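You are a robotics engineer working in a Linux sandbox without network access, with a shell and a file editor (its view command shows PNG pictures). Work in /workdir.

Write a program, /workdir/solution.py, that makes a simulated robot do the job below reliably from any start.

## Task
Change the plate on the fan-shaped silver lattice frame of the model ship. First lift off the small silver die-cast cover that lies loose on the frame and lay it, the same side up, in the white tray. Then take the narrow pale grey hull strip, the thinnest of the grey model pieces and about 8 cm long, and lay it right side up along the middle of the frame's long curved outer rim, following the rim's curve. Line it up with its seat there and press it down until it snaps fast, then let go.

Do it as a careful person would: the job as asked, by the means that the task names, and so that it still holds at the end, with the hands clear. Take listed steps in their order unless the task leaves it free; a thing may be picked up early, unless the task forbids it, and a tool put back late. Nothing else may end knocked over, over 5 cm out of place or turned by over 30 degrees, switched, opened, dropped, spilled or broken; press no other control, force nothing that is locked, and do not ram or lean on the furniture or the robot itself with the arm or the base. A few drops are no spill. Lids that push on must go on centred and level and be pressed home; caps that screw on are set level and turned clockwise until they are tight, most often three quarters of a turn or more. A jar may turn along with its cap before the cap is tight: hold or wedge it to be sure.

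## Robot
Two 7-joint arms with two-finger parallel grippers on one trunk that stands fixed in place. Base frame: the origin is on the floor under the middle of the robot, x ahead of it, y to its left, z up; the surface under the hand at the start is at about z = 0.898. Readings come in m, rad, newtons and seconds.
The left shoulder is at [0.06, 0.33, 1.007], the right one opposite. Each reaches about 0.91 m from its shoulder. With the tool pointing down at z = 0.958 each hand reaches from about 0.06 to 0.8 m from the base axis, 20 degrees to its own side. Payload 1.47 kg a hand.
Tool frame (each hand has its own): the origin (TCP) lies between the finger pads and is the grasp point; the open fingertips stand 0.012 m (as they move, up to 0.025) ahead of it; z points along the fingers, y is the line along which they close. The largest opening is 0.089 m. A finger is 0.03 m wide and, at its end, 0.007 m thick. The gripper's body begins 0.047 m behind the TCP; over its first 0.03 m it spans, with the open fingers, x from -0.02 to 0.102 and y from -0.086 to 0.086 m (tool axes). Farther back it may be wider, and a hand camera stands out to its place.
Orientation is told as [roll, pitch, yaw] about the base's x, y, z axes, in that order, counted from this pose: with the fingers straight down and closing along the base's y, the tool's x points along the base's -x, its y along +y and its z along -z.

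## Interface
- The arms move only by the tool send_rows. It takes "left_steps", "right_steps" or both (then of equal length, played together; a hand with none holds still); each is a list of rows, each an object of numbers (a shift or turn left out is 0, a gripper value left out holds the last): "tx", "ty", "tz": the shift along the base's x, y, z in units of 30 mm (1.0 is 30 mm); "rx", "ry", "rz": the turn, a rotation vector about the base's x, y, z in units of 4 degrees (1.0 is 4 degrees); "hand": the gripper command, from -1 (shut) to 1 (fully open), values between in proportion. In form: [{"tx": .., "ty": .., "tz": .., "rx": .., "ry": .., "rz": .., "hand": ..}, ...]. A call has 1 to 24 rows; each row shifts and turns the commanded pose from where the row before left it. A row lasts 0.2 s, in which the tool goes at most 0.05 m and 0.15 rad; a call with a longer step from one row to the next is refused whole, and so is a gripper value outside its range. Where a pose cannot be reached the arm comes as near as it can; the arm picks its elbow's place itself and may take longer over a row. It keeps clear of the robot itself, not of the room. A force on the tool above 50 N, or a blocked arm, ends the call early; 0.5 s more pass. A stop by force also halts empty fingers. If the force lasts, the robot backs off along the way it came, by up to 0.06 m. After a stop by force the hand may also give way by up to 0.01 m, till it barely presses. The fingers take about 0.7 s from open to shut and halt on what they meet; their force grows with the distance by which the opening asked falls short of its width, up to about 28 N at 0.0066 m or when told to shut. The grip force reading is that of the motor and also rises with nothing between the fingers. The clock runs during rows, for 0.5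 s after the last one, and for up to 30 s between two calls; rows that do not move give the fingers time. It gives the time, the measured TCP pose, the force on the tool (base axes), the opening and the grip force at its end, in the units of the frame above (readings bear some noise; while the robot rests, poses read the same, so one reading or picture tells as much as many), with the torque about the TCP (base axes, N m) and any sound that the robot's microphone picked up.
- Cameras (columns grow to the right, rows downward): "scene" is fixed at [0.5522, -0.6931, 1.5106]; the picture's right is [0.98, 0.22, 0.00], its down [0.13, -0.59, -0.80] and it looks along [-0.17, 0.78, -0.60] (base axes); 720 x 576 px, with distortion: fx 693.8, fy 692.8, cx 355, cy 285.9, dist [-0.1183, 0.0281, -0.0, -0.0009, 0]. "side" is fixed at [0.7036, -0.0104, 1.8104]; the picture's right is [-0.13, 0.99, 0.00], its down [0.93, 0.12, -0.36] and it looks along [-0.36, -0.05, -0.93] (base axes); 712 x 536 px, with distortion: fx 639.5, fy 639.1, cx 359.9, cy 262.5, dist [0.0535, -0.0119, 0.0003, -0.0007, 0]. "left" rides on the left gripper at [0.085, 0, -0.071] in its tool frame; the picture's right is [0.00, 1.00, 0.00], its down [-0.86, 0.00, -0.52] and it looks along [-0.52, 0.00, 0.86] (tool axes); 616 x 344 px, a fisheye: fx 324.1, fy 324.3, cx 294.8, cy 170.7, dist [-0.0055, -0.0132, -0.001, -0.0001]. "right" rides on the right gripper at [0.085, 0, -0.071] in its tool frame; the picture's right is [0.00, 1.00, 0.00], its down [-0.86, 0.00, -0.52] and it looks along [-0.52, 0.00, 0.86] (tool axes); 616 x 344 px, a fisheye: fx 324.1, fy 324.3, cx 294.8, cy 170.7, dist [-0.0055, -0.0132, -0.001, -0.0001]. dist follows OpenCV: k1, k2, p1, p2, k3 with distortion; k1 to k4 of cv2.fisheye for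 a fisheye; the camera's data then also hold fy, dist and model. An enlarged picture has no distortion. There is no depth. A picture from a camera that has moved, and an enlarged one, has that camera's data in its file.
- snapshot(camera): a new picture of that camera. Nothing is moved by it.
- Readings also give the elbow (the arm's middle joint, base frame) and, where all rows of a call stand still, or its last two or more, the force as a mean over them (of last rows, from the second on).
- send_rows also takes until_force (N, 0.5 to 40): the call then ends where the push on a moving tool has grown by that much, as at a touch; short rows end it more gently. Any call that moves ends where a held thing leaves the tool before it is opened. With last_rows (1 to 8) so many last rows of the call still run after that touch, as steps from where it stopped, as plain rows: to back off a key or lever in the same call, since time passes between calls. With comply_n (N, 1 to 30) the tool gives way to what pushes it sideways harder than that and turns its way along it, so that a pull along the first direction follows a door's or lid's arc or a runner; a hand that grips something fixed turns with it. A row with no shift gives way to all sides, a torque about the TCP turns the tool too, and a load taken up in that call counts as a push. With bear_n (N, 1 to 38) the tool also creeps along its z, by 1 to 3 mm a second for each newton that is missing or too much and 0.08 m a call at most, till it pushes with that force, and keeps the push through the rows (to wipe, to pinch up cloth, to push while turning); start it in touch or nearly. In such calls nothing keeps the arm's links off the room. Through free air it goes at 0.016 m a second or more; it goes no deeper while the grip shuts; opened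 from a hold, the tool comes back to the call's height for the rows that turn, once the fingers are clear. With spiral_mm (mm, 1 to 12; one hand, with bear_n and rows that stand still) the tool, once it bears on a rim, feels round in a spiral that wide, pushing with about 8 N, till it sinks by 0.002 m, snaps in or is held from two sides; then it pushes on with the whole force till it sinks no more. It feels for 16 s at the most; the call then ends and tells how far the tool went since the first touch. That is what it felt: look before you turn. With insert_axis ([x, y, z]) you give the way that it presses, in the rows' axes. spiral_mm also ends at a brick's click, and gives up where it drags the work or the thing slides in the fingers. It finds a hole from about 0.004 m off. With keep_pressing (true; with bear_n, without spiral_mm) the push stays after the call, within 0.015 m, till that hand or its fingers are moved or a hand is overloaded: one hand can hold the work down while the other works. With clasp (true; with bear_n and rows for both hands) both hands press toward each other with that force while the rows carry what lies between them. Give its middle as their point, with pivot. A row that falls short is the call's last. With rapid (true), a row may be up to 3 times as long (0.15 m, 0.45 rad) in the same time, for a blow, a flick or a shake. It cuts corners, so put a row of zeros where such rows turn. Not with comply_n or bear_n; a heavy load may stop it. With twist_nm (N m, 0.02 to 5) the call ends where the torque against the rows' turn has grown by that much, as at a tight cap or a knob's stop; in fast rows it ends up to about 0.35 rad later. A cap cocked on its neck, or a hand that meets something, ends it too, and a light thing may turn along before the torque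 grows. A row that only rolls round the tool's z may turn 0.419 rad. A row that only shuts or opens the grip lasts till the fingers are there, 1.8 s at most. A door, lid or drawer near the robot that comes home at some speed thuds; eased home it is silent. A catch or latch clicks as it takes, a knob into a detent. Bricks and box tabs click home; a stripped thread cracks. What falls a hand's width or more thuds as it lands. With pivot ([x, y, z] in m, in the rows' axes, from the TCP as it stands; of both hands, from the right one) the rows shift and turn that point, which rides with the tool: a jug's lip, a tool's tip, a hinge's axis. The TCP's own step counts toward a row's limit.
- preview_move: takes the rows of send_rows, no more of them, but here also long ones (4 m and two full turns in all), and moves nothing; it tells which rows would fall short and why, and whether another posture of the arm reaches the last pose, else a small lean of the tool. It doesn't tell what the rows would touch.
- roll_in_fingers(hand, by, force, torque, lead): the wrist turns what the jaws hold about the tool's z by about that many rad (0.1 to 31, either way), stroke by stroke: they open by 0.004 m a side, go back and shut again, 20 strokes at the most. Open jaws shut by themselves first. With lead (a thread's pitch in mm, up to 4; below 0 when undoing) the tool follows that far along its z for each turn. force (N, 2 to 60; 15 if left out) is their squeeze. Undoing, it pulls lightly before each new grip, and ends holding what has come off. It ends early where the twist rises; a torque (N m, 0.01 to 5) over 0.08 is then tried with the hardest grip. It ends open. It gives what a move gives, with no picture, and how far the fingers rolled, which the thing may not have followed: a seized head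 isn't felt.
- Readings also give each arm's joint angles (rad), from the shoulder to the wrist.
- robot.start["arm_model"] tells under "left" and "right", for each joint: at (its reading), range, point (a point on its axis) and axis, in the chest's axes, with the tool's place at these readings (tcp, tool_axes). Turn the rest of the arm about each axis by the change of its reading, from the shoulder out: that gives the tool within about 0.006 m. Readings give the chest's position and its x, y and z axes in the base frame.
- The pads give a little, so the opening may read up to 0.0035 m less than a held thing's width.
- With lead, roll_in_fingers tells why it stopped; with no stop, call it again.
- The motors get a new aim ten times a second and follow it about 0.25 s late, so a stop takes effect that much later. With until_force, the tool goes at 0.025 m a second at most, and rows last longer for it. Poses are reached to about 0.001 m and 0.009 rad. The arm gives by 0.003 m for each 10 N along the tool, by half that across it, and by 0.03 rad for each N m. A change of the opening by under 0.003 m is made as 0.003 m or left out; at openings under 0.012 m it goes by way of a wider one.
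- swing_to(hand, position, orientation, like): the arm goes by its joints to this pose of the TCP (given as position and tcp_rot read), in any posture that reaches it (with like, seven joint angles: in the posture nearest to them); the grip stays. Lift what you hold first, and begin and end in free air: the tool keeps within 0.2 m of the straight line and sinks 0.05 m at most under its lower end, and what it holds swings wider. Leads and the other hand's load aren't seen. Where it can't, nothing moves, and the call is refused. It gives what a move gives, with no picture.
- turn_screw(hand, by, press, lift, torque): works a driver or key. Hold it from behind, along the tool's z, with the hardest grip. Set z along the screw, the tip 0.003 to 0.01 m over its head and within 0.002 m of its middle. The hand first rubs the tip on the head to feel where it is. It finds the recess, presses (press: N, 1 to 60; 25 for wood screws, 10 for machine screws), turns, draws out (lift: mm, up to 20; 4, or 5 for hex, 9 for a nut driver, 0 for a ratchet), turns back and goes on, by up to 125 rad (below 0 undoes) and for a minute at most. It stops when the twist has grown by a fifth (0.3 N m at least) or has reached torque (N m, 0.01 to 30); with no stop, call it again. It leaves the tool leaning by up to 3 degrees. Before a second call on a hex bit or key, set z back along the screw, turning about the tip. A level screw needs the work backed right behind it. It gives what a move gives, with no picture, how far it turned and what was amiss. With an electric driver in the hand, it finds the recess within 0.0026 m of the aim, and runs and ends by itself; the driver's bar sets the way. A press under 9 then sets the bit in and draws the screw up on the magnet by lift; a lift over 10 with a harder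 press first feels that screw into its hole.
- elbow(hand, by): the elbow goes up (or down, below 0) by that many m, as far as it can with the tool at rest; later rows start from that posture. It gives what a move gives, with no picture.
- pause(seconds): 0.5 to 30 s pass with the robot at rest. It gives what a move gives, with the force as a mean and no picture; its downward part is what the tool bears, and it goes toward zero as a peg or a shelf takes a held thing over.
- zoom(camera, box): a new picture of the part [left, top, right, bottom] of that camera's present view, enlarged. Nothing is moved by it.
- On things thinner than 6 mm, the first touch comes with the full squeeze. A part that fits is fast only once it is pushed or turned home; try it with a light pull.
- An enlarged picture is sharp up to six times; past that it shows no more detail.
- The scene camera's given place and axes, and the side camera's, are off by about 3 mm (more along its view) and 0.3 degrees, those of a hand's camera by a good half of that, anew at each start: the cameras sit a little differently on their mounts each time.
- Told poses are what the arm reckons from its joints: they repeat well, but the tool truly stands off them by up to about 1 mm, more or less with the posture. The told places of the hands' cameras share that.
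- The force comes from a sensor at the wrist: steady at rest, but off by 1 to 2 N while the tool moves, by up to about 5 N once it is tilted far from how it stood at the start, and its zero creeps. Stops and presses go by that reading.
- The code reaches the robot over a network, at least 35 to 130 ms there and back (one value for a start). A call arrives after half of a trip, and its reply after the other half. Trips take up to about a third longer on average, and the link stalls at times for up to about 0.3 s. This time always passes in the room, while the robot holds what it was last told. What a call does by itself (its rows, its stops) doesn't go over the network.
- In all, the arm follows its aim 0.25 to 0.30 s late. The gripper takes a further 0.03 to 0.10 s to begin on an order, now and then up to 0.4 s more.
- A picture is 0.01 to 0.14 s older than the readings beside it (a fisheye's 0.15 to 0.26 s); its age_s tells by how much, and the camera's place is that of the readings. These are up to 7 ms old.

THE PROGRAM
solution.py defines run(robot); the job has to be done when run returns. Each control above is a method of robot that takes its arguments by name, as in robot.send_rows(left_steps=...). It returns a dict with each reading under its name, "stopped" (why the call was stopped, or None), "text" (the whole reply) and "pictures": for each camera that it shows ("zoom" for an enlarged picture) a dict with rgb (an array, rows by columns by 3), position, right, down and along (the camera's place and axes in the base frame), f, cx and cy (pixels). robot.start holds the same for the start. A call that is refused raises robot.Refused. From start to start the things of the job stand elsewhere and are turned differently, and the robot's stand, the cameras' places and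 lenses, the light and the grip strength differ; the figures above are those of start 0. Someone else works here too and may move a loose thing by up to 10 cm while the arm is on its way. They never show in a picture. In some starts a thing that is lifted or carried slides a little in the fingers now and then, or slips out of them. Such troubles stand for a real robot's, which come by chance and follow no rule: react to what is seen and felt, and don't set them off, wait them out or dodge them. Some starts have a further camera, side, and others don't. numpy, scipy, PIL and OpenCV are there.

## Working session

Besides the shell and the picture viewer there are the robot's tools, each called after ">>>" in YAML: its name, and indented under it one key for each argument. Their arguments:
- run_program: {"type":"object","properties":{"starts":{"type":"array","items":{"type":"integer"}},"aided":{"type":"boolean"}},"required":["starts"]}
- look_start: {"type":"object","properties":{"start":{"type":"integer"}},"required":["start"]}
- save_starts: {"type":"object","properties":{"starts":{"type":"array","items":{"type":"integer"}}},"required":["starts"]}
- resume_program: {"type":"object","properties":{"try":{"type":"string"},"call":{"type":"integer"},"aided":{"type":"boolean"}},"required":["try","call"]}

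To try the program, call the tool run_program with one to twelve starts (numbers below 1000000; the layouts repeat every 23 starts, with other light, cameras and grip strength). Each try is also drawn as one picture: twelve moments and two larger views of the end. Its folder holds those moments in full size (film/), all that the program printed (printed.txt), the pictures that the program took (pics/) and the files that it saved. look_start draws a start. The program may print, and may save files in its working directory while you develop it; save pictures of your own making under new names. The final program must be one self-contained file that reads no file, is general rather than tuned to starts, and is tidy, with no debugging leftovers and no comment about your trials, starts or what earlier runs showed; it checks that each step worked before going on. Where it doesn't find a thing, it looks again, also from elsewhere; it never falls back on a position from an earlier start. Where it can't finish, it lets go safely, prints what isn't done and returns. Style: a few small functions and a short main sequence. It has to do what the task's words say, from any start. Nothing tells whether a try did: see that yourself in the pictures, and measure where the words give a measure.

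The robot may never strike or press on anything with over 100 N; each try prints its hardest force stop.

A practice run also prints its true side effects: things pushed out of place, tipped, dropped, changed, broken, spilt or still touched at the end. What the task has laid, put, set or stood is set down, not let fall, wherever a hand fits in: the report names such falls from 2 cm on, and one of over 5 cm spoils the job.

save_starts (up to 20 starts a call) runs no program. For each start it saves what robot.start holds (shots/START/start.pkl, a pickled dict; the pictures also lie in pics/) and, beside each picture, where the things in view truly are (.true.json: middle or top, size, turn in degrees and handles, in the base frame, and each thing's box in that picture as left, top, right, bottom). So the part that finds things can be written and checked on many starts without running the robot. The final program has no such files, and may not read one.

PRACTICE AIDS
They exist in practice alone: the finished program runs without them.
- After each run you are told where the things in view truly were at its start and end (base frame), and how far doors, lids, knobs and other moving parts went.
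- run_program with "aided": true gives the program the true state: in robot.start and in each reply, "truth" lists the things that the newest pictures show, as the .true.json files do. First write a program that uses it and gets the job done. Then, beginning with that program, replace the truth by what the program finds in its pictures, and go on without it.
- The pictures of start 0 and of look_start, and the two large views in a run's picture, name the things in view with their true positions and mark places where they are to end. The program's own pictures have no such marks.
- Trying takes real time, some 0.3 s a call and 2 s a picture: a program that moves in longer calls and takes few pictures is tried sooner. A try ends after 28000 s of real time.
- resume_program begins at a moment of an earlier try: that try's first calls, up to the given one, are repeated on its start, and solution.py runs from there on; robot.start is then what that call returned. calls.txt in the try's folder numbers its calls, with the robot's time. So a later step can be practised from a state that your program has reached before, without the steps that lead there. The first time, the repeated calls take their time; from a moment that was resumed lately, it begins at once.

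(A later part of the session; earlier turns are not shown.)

```bash
cd /workdir && cat build.sh && cat src/a_vision.py
```

```text
#!/bin/sh
cd /workdir
cat src/a_vision.py src/b_arm.py src/c_task.py > src/main.py
if [ "$1" = final ]; then cp src/main.py solution.py; else cat src/main.py dev/tail.py $1 > solution.py; fi
python3 -m py_compile solution.py && wc -l solution.py
"""Moves the die-cast cover from the ship frame into the tray, then snaps the hull strip onto the rim.

Lengths are in metres and angles in radians, except for the outlines, which are in millimetres.
A pose is a 4 x 4 matrix in the base frame; the origin of each thing lies on its top face.
"""
import cv2
import numpy as np
from scipy.ndimage import gaussian_filter1d, map_coordinates, maximum_filter
from scipy.spatial.transform import Rotation

MM = 0.001
TABLE_Z = 0.898
WORK_CENTRE, WORK_RADIUS = (0.5, 0.0), 0.45
FULL_OPENING = 0.0887
FINGER_LENGTH = 0.025        # from the TCP to the tips of nearly shut fingers
CARRY_Z = TABLE_Z + 0.044    # the TCP's height at which the held strip clears the frame and its screws
COVER_LIFT = 0.027           # takes all of the held cover over the tray's walls, however it lay
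COVER_WIDTH, STRIP_WIDTH = 25.3 * MM, 9.7 * MM      # as the fingers read them
UPRIGHT_REACH = 0.675        # from the shoulder, with the fingers straight down


# ---------------------------------------------------------------- poses

def pose_at(position, yaw=0.0):
    pose = np.eye(4)
    pose[:3, :3] = Rotation.from_euler("z", yaw).as_matrix()
    pose[:3, 3] = position
    return pose


def shifted(x=0.0, y=0.0, z=0.0):
    return pose_at((x, y, z))


def at_height(pose, z):
    return shifted(z=z - pose[2, 3]) @ pose


def yaw_of(pose):
    return np.arctan2(pose[1, 0], pose[0, 0])


def wrap(angle, around=0.0):
    return (angle - around + np.pi) % (2 * np.pi) - np.pi + around


def distance(a, b):
    """The horizontal distance between two poses."""
    return np.linalg.norm(a[:2, 3] - b[:2, 3])


def level(pose):
    return pose_at(pose[:3, 3], yaw_of(pose))


QUARTER_TURN, HALF_TURN = pose_at((0, 0, 0), np.pi / 2), pose_at((0, 0, 0), np.pi)


# ---------------------------------------------------------------- shapes

class Shape:
    """A thing's top face: counter-clockwise polygons, and points with outward normals along their edges.

    All in millimetres: its height over the table, the cell size at which it is searched for,
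    the spacing of the points, and the width of its edges.
    """

    def __init__(self, name, polygons, height, cell, spacing, edge):
        self.name, self.height, self.cell, self.edge = name, height * MM, cell * MM, edge * MM
        polygons = [np.array(p, np.float32) for p in polygons]
        edges = []
        for polygon in polygons:
            for a, b in zip(polygon, np.roll(polygon, -1, axis=0)):
                count = max(1, round(np.linalg.norm(b - a) / spacing))
                normal = np.array([b[1] - a[1], a[0] - b[0]]) / np.linalg.norm(b - a)
                for share in (np.arange(count) + 0.5) / count:
                    point = a + share * (b - a)
                    outside = tuple(map(float, point + 3 * normal))
                    if all(cv2.pointPolygonTest(p, outside, True) < -2.5 for p in polygons if p is not polygon):
                        edges.append([*point * MM, 0, *normal, 0])
        self.points, self.normals = np.hsplit(np.array(edges), 2)
        self.polygons = [p * MM for p in polygons]


def bar(a, b, width):
    side = np.array([b[1] - a[1], a[0] - b[0]]) / np.linalg.norm(b - a) * width / 2
    return [a + side, b + side, b - side, a - side]


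def lattice():
    """The frame's spokes and arcs; the origin is the middle of the outer rim, x points outward."""
    radii, arc_widths = (114.4, 169.1, 224.0, 278.8), (6.4, 6.5, 6.8, 6.9)

    def node(radius, degrees):
        return radius * np.array([np.cos(np.radians(degrees)), np.sin(np.radians(degrees))]) - (radii[-1], 0)

    spokes = [bar(node(radii[0], a), node(radii[-1], a), 7.5) for a in range(-30, 31, 15)]
    return spokes + [bar(node(r, a), node(r, a + 10), width)
                     for r, width in zip(radii, arc_widths) for a in range(-30, 30, 10)]


FRAME = Shape("frame", lattice(), height=9, cell=3, spacing=3, edge=1)
TRAY = Shape("tray", [[(60, -72), (60, 72), (52, 80), (-52, 80), (-60, 72), (-60, -72), (-52, -80), (52, -80)]],
             height=22, cell=4, spacing=4, edge=4)
COVER = Shape("cover", [[(-12.5, -40), (6.5, -38), (12.5, -20), (12.5, 20), (6.5, 38), (-12.5, 40)]],
              height=16, cell=1.5, spacing=1.5, edge=2.5)
STRIP = Shape("strip", [[(3.7, -40.25), (3.43, -30.6), (3.18, -22.6), (2.95, -12.7), (2.83, -2.7), (2.76, 7.2),
                         (2.64, 17.2), (2.49, 25.1), (2.29, 33.85), (-5.54, 31.65), (-5.87, 26.1), (-6.2, 21.1),
                         (-6.53, 15.2), (-6.72, 9.2), (-6.8, 3.2), (-6.8, -2.7), (-6.69, -8.7), (-6.39, -14.7),
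                         (-5.93, -19.7), (-5.26, -24.6), (-4.51, -29.6), (-3.73, -34.6)]],
              height=3.3, cell=1.5, spacing=0.7, edge=1)
HOLES = Shape("seat", [[(1.7 * np.cos(a), y - 1.7 * np.sin(a)) for a in np.radians(range(0, 360, 15))]
                       for y in (-15, 15)], height=11, cell=0.3, spacing=1, edge=0.4)
SEAT = shifted(-2.5 * MM, 1.9 * MM, 1.5 * MM)       # from the frame to the middle between the holes for the pegs


# ---------------------------------------------------------------- seeing

def project(picture, points):
    """The pixels (column, row) at which points of the base frame appear."""
    rays = (points - picture["position"]) @ np.array([picture[k] for k in ("right", "down", "along")]).T
    a, b = np.moveaxis(rays[..., :2] / np.maximum(rays[..., 2:], 1e-6), -1, 0)
    k, r2 = picture.get("dist"), a * a + b * b
    if picture.get("model") == "fisheye":
        angle = np.arctan(np.sqrt(r2))
        scale = angle * np.polyval([*k[::-1], 1], angle ** 2) / np.sqrt(r2 + 1e-18)
        a, b = a * scale, b * scale
    elif k is not None:
        scale = np.polyval([k[4], k[1], k[0], 1], np.minimum(r2, 2))
        a, b = (a * scale + 2 * k[2] * a * b + k[3] * (r2 + 2 * a * a),
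                b * scale + 2 * k[3] * a * b + k[2] * (r2 + 2 * b * b))
    return np.stack([picture["cx"] + picture["f"] * a, picture["cy"] + picture.get("fy", picture["f"]) * b], -1)


def brightness(picture, points):
    """The grey values at which points of the base frame appear; NaN outside the picture."""
    if "grey" not in picture:
        picture["grey"] = picture["rgb"].mean(axis=2)
    pixels = project(picture, points)
    return map_coordinates(picture["grey"], [pixels[..., 1], pixels[..., 0]], order=1, cval=np.nan)


def edge_offsets(picture, points, normals, reach, blur):
    """How far along each normal the picture turns from bright to dark, and where it does so clearly."""
    steps = np.linspace(-reach, reach, 41)
    step, row = steps[1] - steps[0], np.arange(len(points))
    profiles = brightness(picture, points[:, None] + steps[:, None] * normals[:, None])
    seen, profiles = np.isfinite(profiles).all(axis=1), np.nan_to_num(profiles)
    slopes = -gaussian_filter1d(profiles, max(1.2, blur / step), axis=1, order=1, mode="nearest")
    peak = slopes[:, 1:-1].argmax(axis=1) + 1
    before, at, after = (slopes[row, peak + i] for i in (-1, 0, 1))
    offsets = steps[peak] + step * np.clip(0.5 * (before - after) / (before - 2 * at + after - 1e-9), -1, 1)
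    inner, outer = (profiles[row, np.clip(peak + i, 0, 40)] for i in (-8, 8))
    return offsets, seen & (inner - outer > 4 + 0.1 * inner), seen


def fit(picture, shape, guess, reach, lift=0.01 * MM, tilt=1e-4):
    """Fits the shape's outline to the picture's edges within reach of a guessed pose.

    lift and tilt tell how unsure the guess's height and slope are. Returns the pose and the share
    of the outline in view that lies on edges.
    """
    pose, moved = guess.copy(), np.zeros(6)
    prior = np.diag(1 / np.array([0.05, 0.05, lift, tilt, tilt, 1.0]) ** 2)
    pixel = np.linalg.norm(guess[:3, 3] - picture["position"]) / picture["f"]
    finest = max(shape.edge, 2.5 * pixel)
    for span in np.geomspace(max(reach, finest), finest, 7):
        arms, normals, up = shape.points @ pose[:3, :3].T, shape.normals @ pose[:3, :3].T, pose[:3, 2]
        offsets, clear, seen = edge_offsets(picture, arms + pose[:3, 3], normals, span, 0.7 * pixel)
        rays = arms + pose[:3, 3] - picture["position"]
        gains = normals - np.outer((normals * rays).sum(axis=1) / (rays @ up), up)
        jacobian, change = np.hstack([gains, np.cross(arms, gains)]), np.zeros(6)
        for tolerance in np.geomspace(span, span / 7, 8):
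            weights = clear / (1 + ((offsets - jacobian @ change) / tolerance) ** 2) / (0.5 * span) ** 2
            change = np.linalg.solve(jacobian.T * weights @ jacobian + prior,
                                     jacobian.T @ (weights * offsets) - prior @ moved)
        moved += change
        pose[:3, 3] += change[:3]
        pose[:3, :3] = Rotation.from_rotvec(change[3:]).as_matrix() @ pose[:3, :3]
    on_edge = clear & (np.abs(offsets - jacobian @ change) < 0.3 * finest)
    return pose, on_edge.sum() / max(seen.sum(), 0.5 * len(seen))


def top_view(picture, z, centre, radius, cell):
    """A level grid of points round centre, and the grey values there; what is out of view counts as dark."""
    axis = np.arange(-radius, radius, cell)
    grid = np.stack(np.broadcast_arrays(centre[0] + axis, centre[1] + axis[:, None], z), axis=-1)
    view = brightness(picture, grid)
    return grid, np.float32(np.nan_to_num(view, nan=np.percentile(picture["grey"], 25)))


def best_matches(grid, shape, match):
    """Tries the shape's silhouette at all turns; match scores it at all places. Returns four poses with scores."""
    best, best_yaw = np.zeros((2, *grid.shape[:2]))
    for yaw in np.radians(np.arange(0, 360, 4)):
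        corners = [p @ pose_at((0, 0, 0), yaw)[:2, :2].T / shape.cell for p in shape.polygons]
        low = np.floor(np.vstack(corners).min(axis=0)).astype(int) - 4
        size = np.ceil(np.vstack(corners).max(axis=0)).astype(int) + 5 - low
        silhouette = np.zeros(4 * size[::-1], np.uint8)
        for polygon in corners:
            cv2.fillPoly(silhouette, [np.round(4 * (polygon - low) + 1.5).astype(np.int32)], 255)
        scores = match(np.float32(cv2.resize(silhouette, tuple(size), interpolation=cv2.INTER_AREA)))
        scores = cv2.warpAffine(scores, np.c_[np.eye(2), -low], best.shape)
        best_yaw[scores > best], best = yaw, np.maximum(best, scores)
    peaks = np.argwhere((best == maximum_filter(best, 11)) & (best > 0.3))
    peaks = sorted(map(tuple, peaks), key=lambda peak: -best[peak])[:4]
    return [(pose_at(grid[peak], best_yaw[peak]), best[peak]) for peak in peaks]


def find(picture, shape, centre=WORK_CENTRE, radius=WORK_RADIUS):
    """The best pose of a bright shape in the picture, and a score from 0 to 1."""
    grid, view = top_view(picture, TABLE_Z + shape.height, centre, radius, shape.cell)
    view += 3 * (np.indices(view.shape).sum(axis=0) % 2)        # keeps blank areas from matching
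    best = None, 0.0
    for guess, likeness in best_matches(grid, shape, lambda s: cv2.matchTemplate(view, s, cv2.TM_CCOEFF_NORMED)):
        for turned in (guess, guess @ HALF_TURN):
            pose, share = fit(picture, shape, turned, 3 * shape.cell, lift=3 * MM, tilt=0.005)
            if share * likeness ** 0.5 > best[1]:
                best = pose, share * likeness ** 0.5
    return best


def morph(image, operation, size):
    return cv2.morphologyEx(image, operation, cv2.getStructuringElement(cv2.MORPH_ELLIPSE, (size, size)))


def inside_tray(tray, points):
    """How far points lie inside the tray's outline."""
    return (TRAY.polygons[0].max(axis=0) - np.abs((points - tray[:3, 3]) @ tray[:3, :2])).min(axis=-1)


def find_cover(picture, tray, place):
    """The cover's pose near a place, or None.

    Outside the tray it is a bright patch wider than the frame's bars; inside, only its dark outline shows.
    """
    grid, view = top_view(picture, TABLE_Z + COVER.height, place[:2, 3], 0.17, COVER.cell)
    view, depth = np.log(view + 10), inside_tray(tray, grid)
    dark = np.percentile(view, 25)
    patches = morph(np.where(depth < -2 * MM, view, dark), cv2.MORPH_OPEN, 7)
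    edges = (morph(patches, cv2.MORPH_GRADIENT, 3) / 0.3 * (depth < -4 * MM)
             + morph(cv2.GaussianBlur(view, (0, 0), 0.6), cv2.MORPH_BLACKHAT, 5) / 0.05 * (depth > 11 * MM))
    edges = morph(np.minimum(edges, 1) ** 2, cv2.MORPH_DILATE, 3)
    not_cover = np.maximum(edges, (patches < dark + 0.25) & (depth < -4 * MM))

    def match(silhouette):
        body = np.float32(silhouette > 127)
        rim, core = body - morph(body, cv2.MORPH_ERODE, 3), morph(body, cv2.MORPH_ERODE, 9)
        return (cv2.matchTemplate(edges, rim / rim.sum(), cv2.TM_CCORR)
                - cv2.matchTemplate(not_cover, core / core.sum(), cv2.TM_CCORR))

    found = [(score - 20 * distance(pose, place) ** 2, pose) for pose, score in best_matches(grid, COVER, match)]
    score, pose = max(found, key=lambda pair: pair[0], default=(0, None))
    return pose if score > 0.5 else None
```

```bash
cd /workdir && cat src/b_arm.py src/c_task.py dev/tail.py; cat dev/lg.sh dev/sum.sh
```

```text
# ---------------------------------------------------------------- the robot

class Unfinished(Exception):
    """The job can't be carried on."""


class Missed(Exception):
    """The fingers don't have the thing, or no longer have it."""


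class Arm:
    """One arm. Its pose is the TCP's, counted from the fingers pointing down and closing along y."""

    def __init__(self, robot, side, pictures):
        self.robot, self.side, self.pictures, self.reply = robot, side, pictures, robot.start
        self.sign = 1 if side == "left" else -1
        self.mid_yaw = 2.4 * self.sign
        self.shoulder = np.add(robot.start["chest position"], robot.start["arm_model"][side]["point"][0])
        self.first_pose, self.heard, self.held_width, self.taken_at = self.pose, "", None, None

    @property
    def pose(self):
        pose = pose_at(self.reply[f"{self.side}_position"])
        pose[:3, :3] = Rotation.from_euler("xyz", self.reply[f"{self.side}_tcp_rot"]).as_matrix()
        return pose

    @property
    def z(self):
        return self.pose[2, 3]

    @property
    def opening(self):
        return self.reply[f"{self.side}_opening"]

    @property
    def snapped(self):
        """Whether a snap was heard, and no pop of the part coming off again after it."""
        return self.heard.rfind("snap") > self.heard.rfind("pop")

    def stretch(self, pose):
        return np.linalg.norm(pose[:2, 3] - self.shoulder[:2])

    def grip_pose(self, pose, turn=0.0):
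        """The upright pose that grips a thing across its width and leaves the wrist room for a later turn."""
        def effort(yaw):
            yaw = wrap(yaw, self.mid_yaw)
            strain = max(abs(yaw - self.mid_yaw), abs(wrap(yaw + turn - self.mid_yaw)))
            return abs(yaw - wrap(yaw_of(self.pose), self.mid_yaw)) + 10 * (strain > 2.8)
        return pose_at(pose[:3, 3], min(yaw_of(pose) + np.pi / 2, yaw_of(pose) - np.pi / 2, key=effort))

    def leaning(self, pose):
        """Tips an upright pose about the fingertips, as far as the arm needs in order to reach it."""
        outward = np.append(pose[:2, 3] - self.shoulder[:2], 0) / self.stretch(pose)
        lean = np.clip((self.stretch(pose) - UPRIGHT_REACH) / 0.24, 0, 0.45)
        tips = pose @ shifted(z=-FINGER_LENGTH)
        tips[:3, :3] = Rotation.from_rotvec(lean * np.cross(outward, (0, 0, 1))).as_matrix() @ tips[:3, :3]
        return shifted(z=40 * MM * lean) @ tips @ shifted(z=FINGER_LENGTH)

    def send(self, rows, **options):
        self.pictures.clear()
        self.reply = self.robot.send_rows(**{f"{self.side}_steps": rows}, **options)
        self.heard += str(self.reply.get("heard", ""))
        if self.held_width and abs(self.opening - self.held_width) > 2 * MM:
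            raise Missed
        return self.reply["stopped"]

    def open(self, width, held_width=None):
        self.held_width = held_width
        self.send([{"hand": float(2 * width / FULL_OPENING - 1)}])

    def grip(self, width, squeeze):
        """Shuts on a thing of this width. From here on, any move raises Missed if it isn't in the fingers."""
        self.open(width - squeeze, width)
        self.taken_at = self.pose

    def move(self, target, step=40 * MM, **options):
        """Goes straight to a pose, turning the wrist within its range. Returns why it stopped, if it did."""
        ends = self.pose, target
        yaws = [wrap(yaw_of(end), self.mid_yaw) for end in ends]
        leans = [Rotation.from_matrix((end @ pose_at((0, 0, 0), -yaw))[:3, :3]).as_rotvec()
                 for end, yaw in zip(ends, yaws)]
        shift = target[:3, 3] - ends[0][:3, 3]
        angle = abs(yaws[1] - yaws[0]) + np.linalg.norm(leans[1] - leans[0])
        count = 1 + int(max(np.linalg.norm(shift) / step, angle / 0.14))
        path = (Rotation.from_rotvec(np.linspace(*leans, count + 1))
                * Rotation.from_euler("z", np.linspace(*yaws, count + 1)))
        rows = [dict(zip(("tx", "ty", "tz", "rx", "ry", "rz"), map(float, [*shift / count / 0.03, *turn / 4])))
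                for turn in (path[1:] * path[:-1].inv()).as_rotvec(degrees=True)]
        for first in range(0, count, 24):
            if self.send(rows[first:first + 24], **options):
                break
        return self.reply["stopped"]

    def rise(self, z, step=40 * MM):
        """Goes straight up to this height; after a press, the first move only takes the load off."""
        for _ in range(3):
            if self.z < z - 1.5 * MM:
                self.move(at_height(self.pose, z), step)

    def hover(self, pose, height):
        """Goes to where the hand's camera looks at an upright pose's place, the TCP this far over the table."""
        self.rise(TABLE_Z + 0.07)
        low = self.leaning(at_height(pose, TABLE_Z + FINGER_LENGTH))
        self.move(low @ shifted(z=height - FINGER_LENGTH))

    def touch_down(self, tips_z=TABLE_Z - 10 * MM):
        """Sinks till it meets something, twice over to be sure, at most till the fingertips are at tips_z."""
        last = np.inf
        while last - self.z > 0.7 * MM and self.z > tips_z + FINGER_LENGTH + 0.7 * MM:
            last, drop = self.z, min(self.z - FINGER_LENGTH - tips_z, 24 * MM)
            count = int(np.ceil(0.99 * drop / MM))
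            self.send([{"tz": float(-drop / count / 0.03)}] * count, until_force=2.5)

    def load(self):
        """The weight that hangs on the resting hand."""
        self.send([{}] * 4)
        return -self.reply[f"{self.side}_mean force"][2]

    def let_go(self):
        """Opens the fingers a little and draws them straight up."""
        self.open(self.opening + 9 * MM)
        self.rise(self.z + 15 * MM, 5 * MM)
        self.rise(TABLE_Z + 0.085)

    def put_back(self):
        """Sets what it holds down where the hand took it."""
        self.move(at_height(self.taken_at, max(self.z, self.taken_at[2, 3] + 15 * MM)), 20 * MM)
        self.touch_down()
        self.let_go()

    def park(self):
        home = pose_at((0.33, 0.45 * self.sign, TABLE_Z + 0.27))
        if distance(self.pose, home) > 0.01:
            self.rise(TABLE_Z + 0.15)
            self.move(home)

    def zoom(self, pose):
        """An enlarged picture of a place, from the hand's camera."""
        view = self.robot.start["pictures"][self.side]
        centre = project(view, (self.first_pose @ np.linalg.inv(self.pose) @ pose)[:3, 3])
        half = np.array([130, 65])
        centre = np.clip(centre, half, view["rgb"].shape[1::-1] - half)
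        box = [int(edge) for edge in (*centre - half, *centre + half)]
        return self.robot.zoom(camera=self.side, box=box)["pictures"]["zoom"]


class Bench:
    """The two arms and the cameras, and the ways of finding things with them."""

    def __init__(self, robot):
        self.robot, self.pictures = robot, dict(robot.start["pictures"])
        self.arms = [Arm(robot, side, self.pictures) for side in ("left", "right")]

    def look(self, camera):
        """The camera's present picture; it is taken anew after any move."""
        if camera not in self.pictures:
            self.pictures[camera] = self.robot.snapshot(camera=camera)["pictures"][camera]
        return self.pictures[camera]

    def nearer_arm(self, *poses):
        """The arm that best reaches all of these poses; the other one is moved out of its way."""
        near, far = sorted(self.arms, key=lambda arm: max(map(arm.stretch, poses)))
        far.park()
        return near

    def search(self, shape):
        """The shape's pose from the camera that shows it best, or None."""
        finds = [find(self.look(camera), shape) for camera in self.robot.start["pictures"]]
        pose, score = max(finds, key=lambda found: found[1])
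        return level(pose) if score > 0.65 else None

    def locate(self, shape):
        """Searches for the shape, if need be again with the arms out of the way and from other places."""
        pose, places = self.search(shape), [None, (0.4, 0.05), (0.55, -0.1), (0.4, 0.25), (0.3, -0.15)]
        while pose is None:
            if not places:
                raise Unfinished(f"the {shape.name} is nowhere to be seen")
            for arm in self.arms:
                arm.park()
            if place := places.pop(0):
                view = pose_at((*place, TABLE_Z + 0.22))
                self.nearer_arm(view).move(view)
            pose = self.search(shape)
        return pose

    def inspect(self, arm, shape, pose, turn=0.0):
        """Hovers over a thing and measures it from close by, following it if it has been moved.

        Returns its pose, or None if it isn't in view.
        """
        for _ in range(4):
            arm.hover(arm.grip_pose(pose, turn), 0.058)
            seen, score = find(arm.zoom(pose), shape, pose[:2, 3], 0.075)
            if score > 0.45 and distance(seen, pose) < 12 * MM:
                return seen
            if score <= 0.45:
                seen, score = find(self.look(arm.side), shape, pose[:2, 3], 0.17)
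            if score <= 0.45:
                return None
            pose = seen
        return None


# ---------------------------------------------------------------- the cover

def spot_cover(bench, arm, tray, place, height):
    """Looks down on a place from this height. Returns the cover's pose near it, or None."""
    arm.hover(place, height)
    picture = bench.look(arm.side)
    seen, share = fit(picture, TRAY, tray, 20 * MM, lift=3 * MM, tilt=0.005)
    return find_cover(picture, seen if share > 0.4 else tray, place)


def locate_cover(bench, arm, tray, place):
    """Looks for the cover at a place and, failing that, round about it."""
    arm.rise(TABLE_Z + 0.085)
    arm.open(FULL_OPENING)
    for x, y in ((0, 0), (0.08, 0), (-0.08, 0), (0, 0.08), (0, -0.08)):
        cover = spot_cover(bench, arm, tray, shifted(x, y) @ level(place), 0.16)
        if cover is not None:
            return cover
    raise Unfinished("the cover is nowhere to be seen")


def lies_in_tray(cover, tray):
    ends = np.array([(cover @ shifted(y=end))[:3, 3] for end in (-40 * MM, 40 * MM)])
    return inside_tray(tray, ends).min() > 6 * MM


def pick_cover(bench, arm, tray, cover):
    """Checks the cover's place from close by and grips it by its long sides."""
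    arm.open(42 * MM)
    cover = spot_cover(bench, arm, tray, arm.grip_pose(cover), 0.09)
    if cover is None:
        raise Missed
    hand = arm.leaning(at_height(arm.grip_pose(cover), TABLE_Z + TRAY.height + FINGER_LENGTH + 4 * MM))
    arm.move(at_height(hand, hand[2, 3] + 20 * MM))
    arm.move(hand, 10 * MM)
    arm.touch_down()
    arm.rise(arm.z + 3.5 * MM)
    arm.grip(COVER_WIDTH, COVER_WIDTH)


def lay_in_tray(bench, arm, tray):
    """Carries the cover to the tray, end first, and sets it on the floor; or puts it back if the tray has gone."""
    z = arm.z + COVER_LIFT
    arm.rise(z, 8 * MM)
    aside = pose_at(arm.pose[:3, 3], yaw_of(arm.grip_pose(tray @ QUARTER_TURN)))
    arm.move(aside)
    arm.move(arm.leaning(pose_at((*tray[:2, 3], z), yaw_of(aside))), 25 * MM)
    seen, share = fit(bench.look(arm.side), TRAY, tray, 20 * MM, lift=3 * MM, tilt=0.005)
    if share > 0.5:
        arm.move(arm.leaning(at_height(arm.grip_pose(seen), z)))
        arm.touch_down()
        arm.let_go()
    else:
        arm.move(aside, 25 * MM)
        arm.put_back()


def move_cover(bench):
    place = bench.locate(FRAME) @ shifted(x=-0.07)
    for _ in range(8):
        tray = bench.locate(TRAY)
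        arm = bench.nearer_arm(place, tray)
        cover = locate_cover(bench, arm, tray, arm.grip_pose(place))
        if lies_in_tray(cover, tray):
            return
        try:
            pick_cover(bench, arm, tray, cover)
            lay_in_tray(bench, arm, tray)
        except Missed:
            arm.let_go()
        place = arm.pose @ QUARTER_TURN
    raise Unfinished("the cover is not in the tray")


# ---------------------------------------------------------------- the strip

def pick_strip(bench, arm, strip, frame):
    """Grips the strip by its long edges, with the fingertips on the table. Returns its pose in the hand."""
    arm.open(24 * MM)
    strip = bench.inspect(arm, STRIP, strip, yaw_of(frame) - yaw_of(strip))
    if strip is None:
        raise Missed
    hand = arm.grip_pose(strip @ shifted(x=-2 * MM), yaw_of(frame) - yaw_of(strip))
    arm.move(at_height(hand, TABLE_Z + FINGER_LENGTH + 12 * MM), 10 * MM)
    arm.touch_down()
    arm.send([{"tz": -0.6 * MM / 0.03}])
    arm.grip(STRIP_WIDTH, 3.7 * MM)
    return np.linalg.inv(arm.pose) @ strip


def sight_seat(bench, arm, frame, held):
    """Holds the strip over a dark cell beside its seat, and measures it and the seat's holes in one picture.

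    Returns the frame's pose and the hand's pose that puts the pegs over the holes, or None twice.
    """
    arm.rise(CARRY_Z, 4 * MM)
    for _ in range(4):
        view = level(frame @ shifted(x=-31 * MM) @ SEAT @ np.linalg.inv(held))
        arm.move(at_height(view, CARRY_Z), 20 * MM)
        seen, share = fit(bench.look(arm.side), FRAME, frame, 20 * MM, lift=4 * MM, tilt=0.005)
        if share > 0.5 and distance(seen, frame) < 6 * MM:
            picture = arm.zoom(arm.pose @ held)
            holes, holes_share = fit(picture, HOLES, level(seen) @ SEAT, 2 * MM, lift=2 * MM)
            over_holes = arm.z - arm.taken_at[2, 3] + STRIP.height - HOLES.height
            strip, strip_share = fit(picture, STRIP, at_height(arm.pose @ held, holes[2, 3] + over_holes), 6 * MM)
            if holes_share > 0.6 and strip_share > 0.4:
                return seen, level(holes @ np.linalg.inv(strip) @ arm.pose)
        frame = seen if share > 0.5 else bench.search(FRAME)
        if frame is None:
            break
    return None, None


def press_home(arm, goal):
    """Sets the pegs into their holes and presses ever harder, giving way sideways. Tells whether they took."""
    above = at_height(goal, arm.taken_at[2, 3] + HOLES.height + 4 * MM)
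    arm.move(above, 10 * MM)
    free_load = arm.load()
    arm.touch_down(TABLE_Z + 5 * MM)
    for force in (7, 9, 11, 13, 15, 17, 19):
        arm.send([{}] * 3, bear_n=force, comply_n=1)
        if arm.snapped:
            return True
    arm.rise(above[2, 3], 2 * MM)
    frame_hangs_on = arm.load() - free_load > 1.2 or arm.snapped
    if frame_hangs_on:
        arm.touch_down()
    return frame_hangs_on


def strip_on_seat(bench, arm, frame):
    """Whether the hand's camera shows the strip lying where its seat is."""
    frame, _ = fit(bench.look(arm.side), FRAME, frame, 12 * MM, lift=2 * MM, tilt=0.005)
    seat = frame @ SEAT @ shifted(z=1.5 * MM)
    strip, share = fit(arm.zoom(seat), STRIP, seat, 2 * MM)
    return share > 0.3 and distance(strip, seat) < 3 * MM


def seat_strip(bench, arm, frame, held):
    """Snaps the held strip onto the rim and lets go, or else puts it back. Tells whether it sits fast."""
    arm.heard = ""
    frame, goal = sight_seat(bench, arm, frame, held)
    if goal is not None and press_home(arm, goal):
        arm.let_go()
        return strip_on_seat(bench, arm, frame)
    arm.rise(CARRY_Z, 4 * MM)
    arm.put_back()
    return False


def mount_strip(bench):
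    for _ in range(5):
        strip, frame = bench.locate(STRIP), bench.locate(FRAME)
        arm = bench.nearer_arm(strip, frame)
        try:
            if seat_strip(bench, arm, frame, pick_strip(bench, arm, strip, frame)):
                return
        except Missed:
            arm.let_go()
            arm.open(FULL_OPENING)
            arm.hover(level(arm.pose), 0.12)
        if arm.snapped:
            break
    raise Unfinished("the strip is not fast on the rim")


def run(robot):
    bench = Bench(robot)
    try:
        move_cover(bench)
        mount_strip(bench)
    except Unfinished as trouble:
        print("Not done:", trouble)
    for arm in bench.arms:
        arm.park()


# ======================================================== dev logging
import sys as _sys
def _fmt(p):
    return 'None' if p is None else '(%.1f %.1f %.1f | %.2f %.2f %.2f)' % (*(p[:3,3]*1000), *Rotation.from_matrix(p[:3,:3]).as_euler('xyz',degrees=True))
_N=[0]; _SEEN={}
class _Spy:
    def __init__(s, r): s.r=r; s.start=r.start; s.Refused=r.Refused; s.tr(r.start)
    def tr(s, r):
        for t in r.get('truth', []):
            if t['name'] in ('narrow hull strip','die-cast hull cover','metal ship frame','parts tray'):
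                v=(t.get('centre',t.get('top')),t.get('yaw'),t.get('tilt'))
                if t['name']=='parts tray': v=(v[0][:2],v[1])
                if _SEEN.get(t['name'])!=v: _SEEN[t['name']]=v; print('      TRUE',t['name'],v)
    def __getattr__(s, name):
        def call(**kw):
            r=getattr(s.r,name)(**kw); _N[0]+=1
            who=[f.f_code.co_name for f in (_sys._getframe(i) for i in range(1,4))]
            if name=='send_rows':
                side='left' if 'left_steps' in kw else 'right'
                o={k:v for k,v in kw.items() if not k.endswith('_steps')}
                print('%3d %5.1f %s %s n=%d %s p=%s rot=%s F=%s op=%.1f g=%.0f %s %s'%(_N[0],r['clock'],side[0].upper(),'<'.join(who[1:]),len(kw[side+'_steps']),o or '',
                    np.round(np.array(r[side+'_position'])*1000,1).tolist(),np.round(np.degrees(r[side+'_tcp_rot']),1).tolist(),r[side+'_contact_force'],r[side+'_opening']*1000,r[side+'_grip_force'],
                    ('STOP '+r['stopped'].split('): ')[-1][:(14 if 'changed by as much' in r['stopped'] else 120)]) if r['stopped'] else '',{k:v for k,v in r.items() if 'heard' in k or 'went' in k or 'short' in k} or ''))
            else: print('%3d %s %s'%(_N[0],name,kw))
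            s.tr(r)
            return r
        return call
_fit,_find,_run=fit,find,run
def fit(picture, shape, guess, *a, **k):
    r=_fit(picture, shape, guess, *a, **k)
    if _sys._getframe(1).f_code.co_name not in ('find','<genexpr>','<listcomp>'): print('      fit',shape.name,_fmt(guess),'->',_fmt(r[0]),'%.2f'%r[1])
    return r
def find(picture, shape, *a, **k):
    r=_find(picture, shape, *a, **k); print('      find',shape.name,_fmt(r[0]),'%.2f'%r[1]); return r
_find_cover,_bm=find_cover,best_matches
def best_matches(grid,shape,match):
    r=_bm(grid,shape,match); _SEEN['bm']=r; return r
def find_cover(*a):
    r=_find_cover(*a); print('      find_cover',_fmt(r),['%.2f@%.0f,%.0f'%(s,*(p[:2,3]*1000)) for p,s in _SEEN['bm'][:3]]); return r
def run(robot):
    import io, contextlib, traceback
    buf=io.StringIO()
    try:
        with contextlib.redirect_stdout(buf): _run(_Spy(robot))
    finally:
        open('log.txt','w').write(buf.getvalue())
        for l in buf.getvalue().splitlines():
            if l.startswith('Not done'): print(l)
        print('slips',buf.getvalue().count('left the tool'))
#!/bin/sh
# compact log
sed -e 's/send<//' -e 's/  */ /g' -e 's/die-cast hull //; s/narrow hull //; s/metal ship //; s/parts //' -e "s/{'until_force': 2.5}//" -e 's/the force on t//' -e 's/, /,/g' runs/$1/log.txt | cut -c1-220
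#!/bin/sh
# one block per start: the seating and anything unusual
for d in runs/$1_start*; do r=$(basename $d); echo "== $r"; dev/lg.sh $r | grep -E "fit seat|bear_n|Not done|left the tool|Error|force on the tool above|blocked" | sed -e "s/rot=\[[^]]*\] //; s/; the commanded pose is now the measured one//; s/,'comply_n': 1//; s/press_home n=3//" | cut -c1-150; dev/lg.sh $r | grep -E "fit strip" | tail -2; done
```

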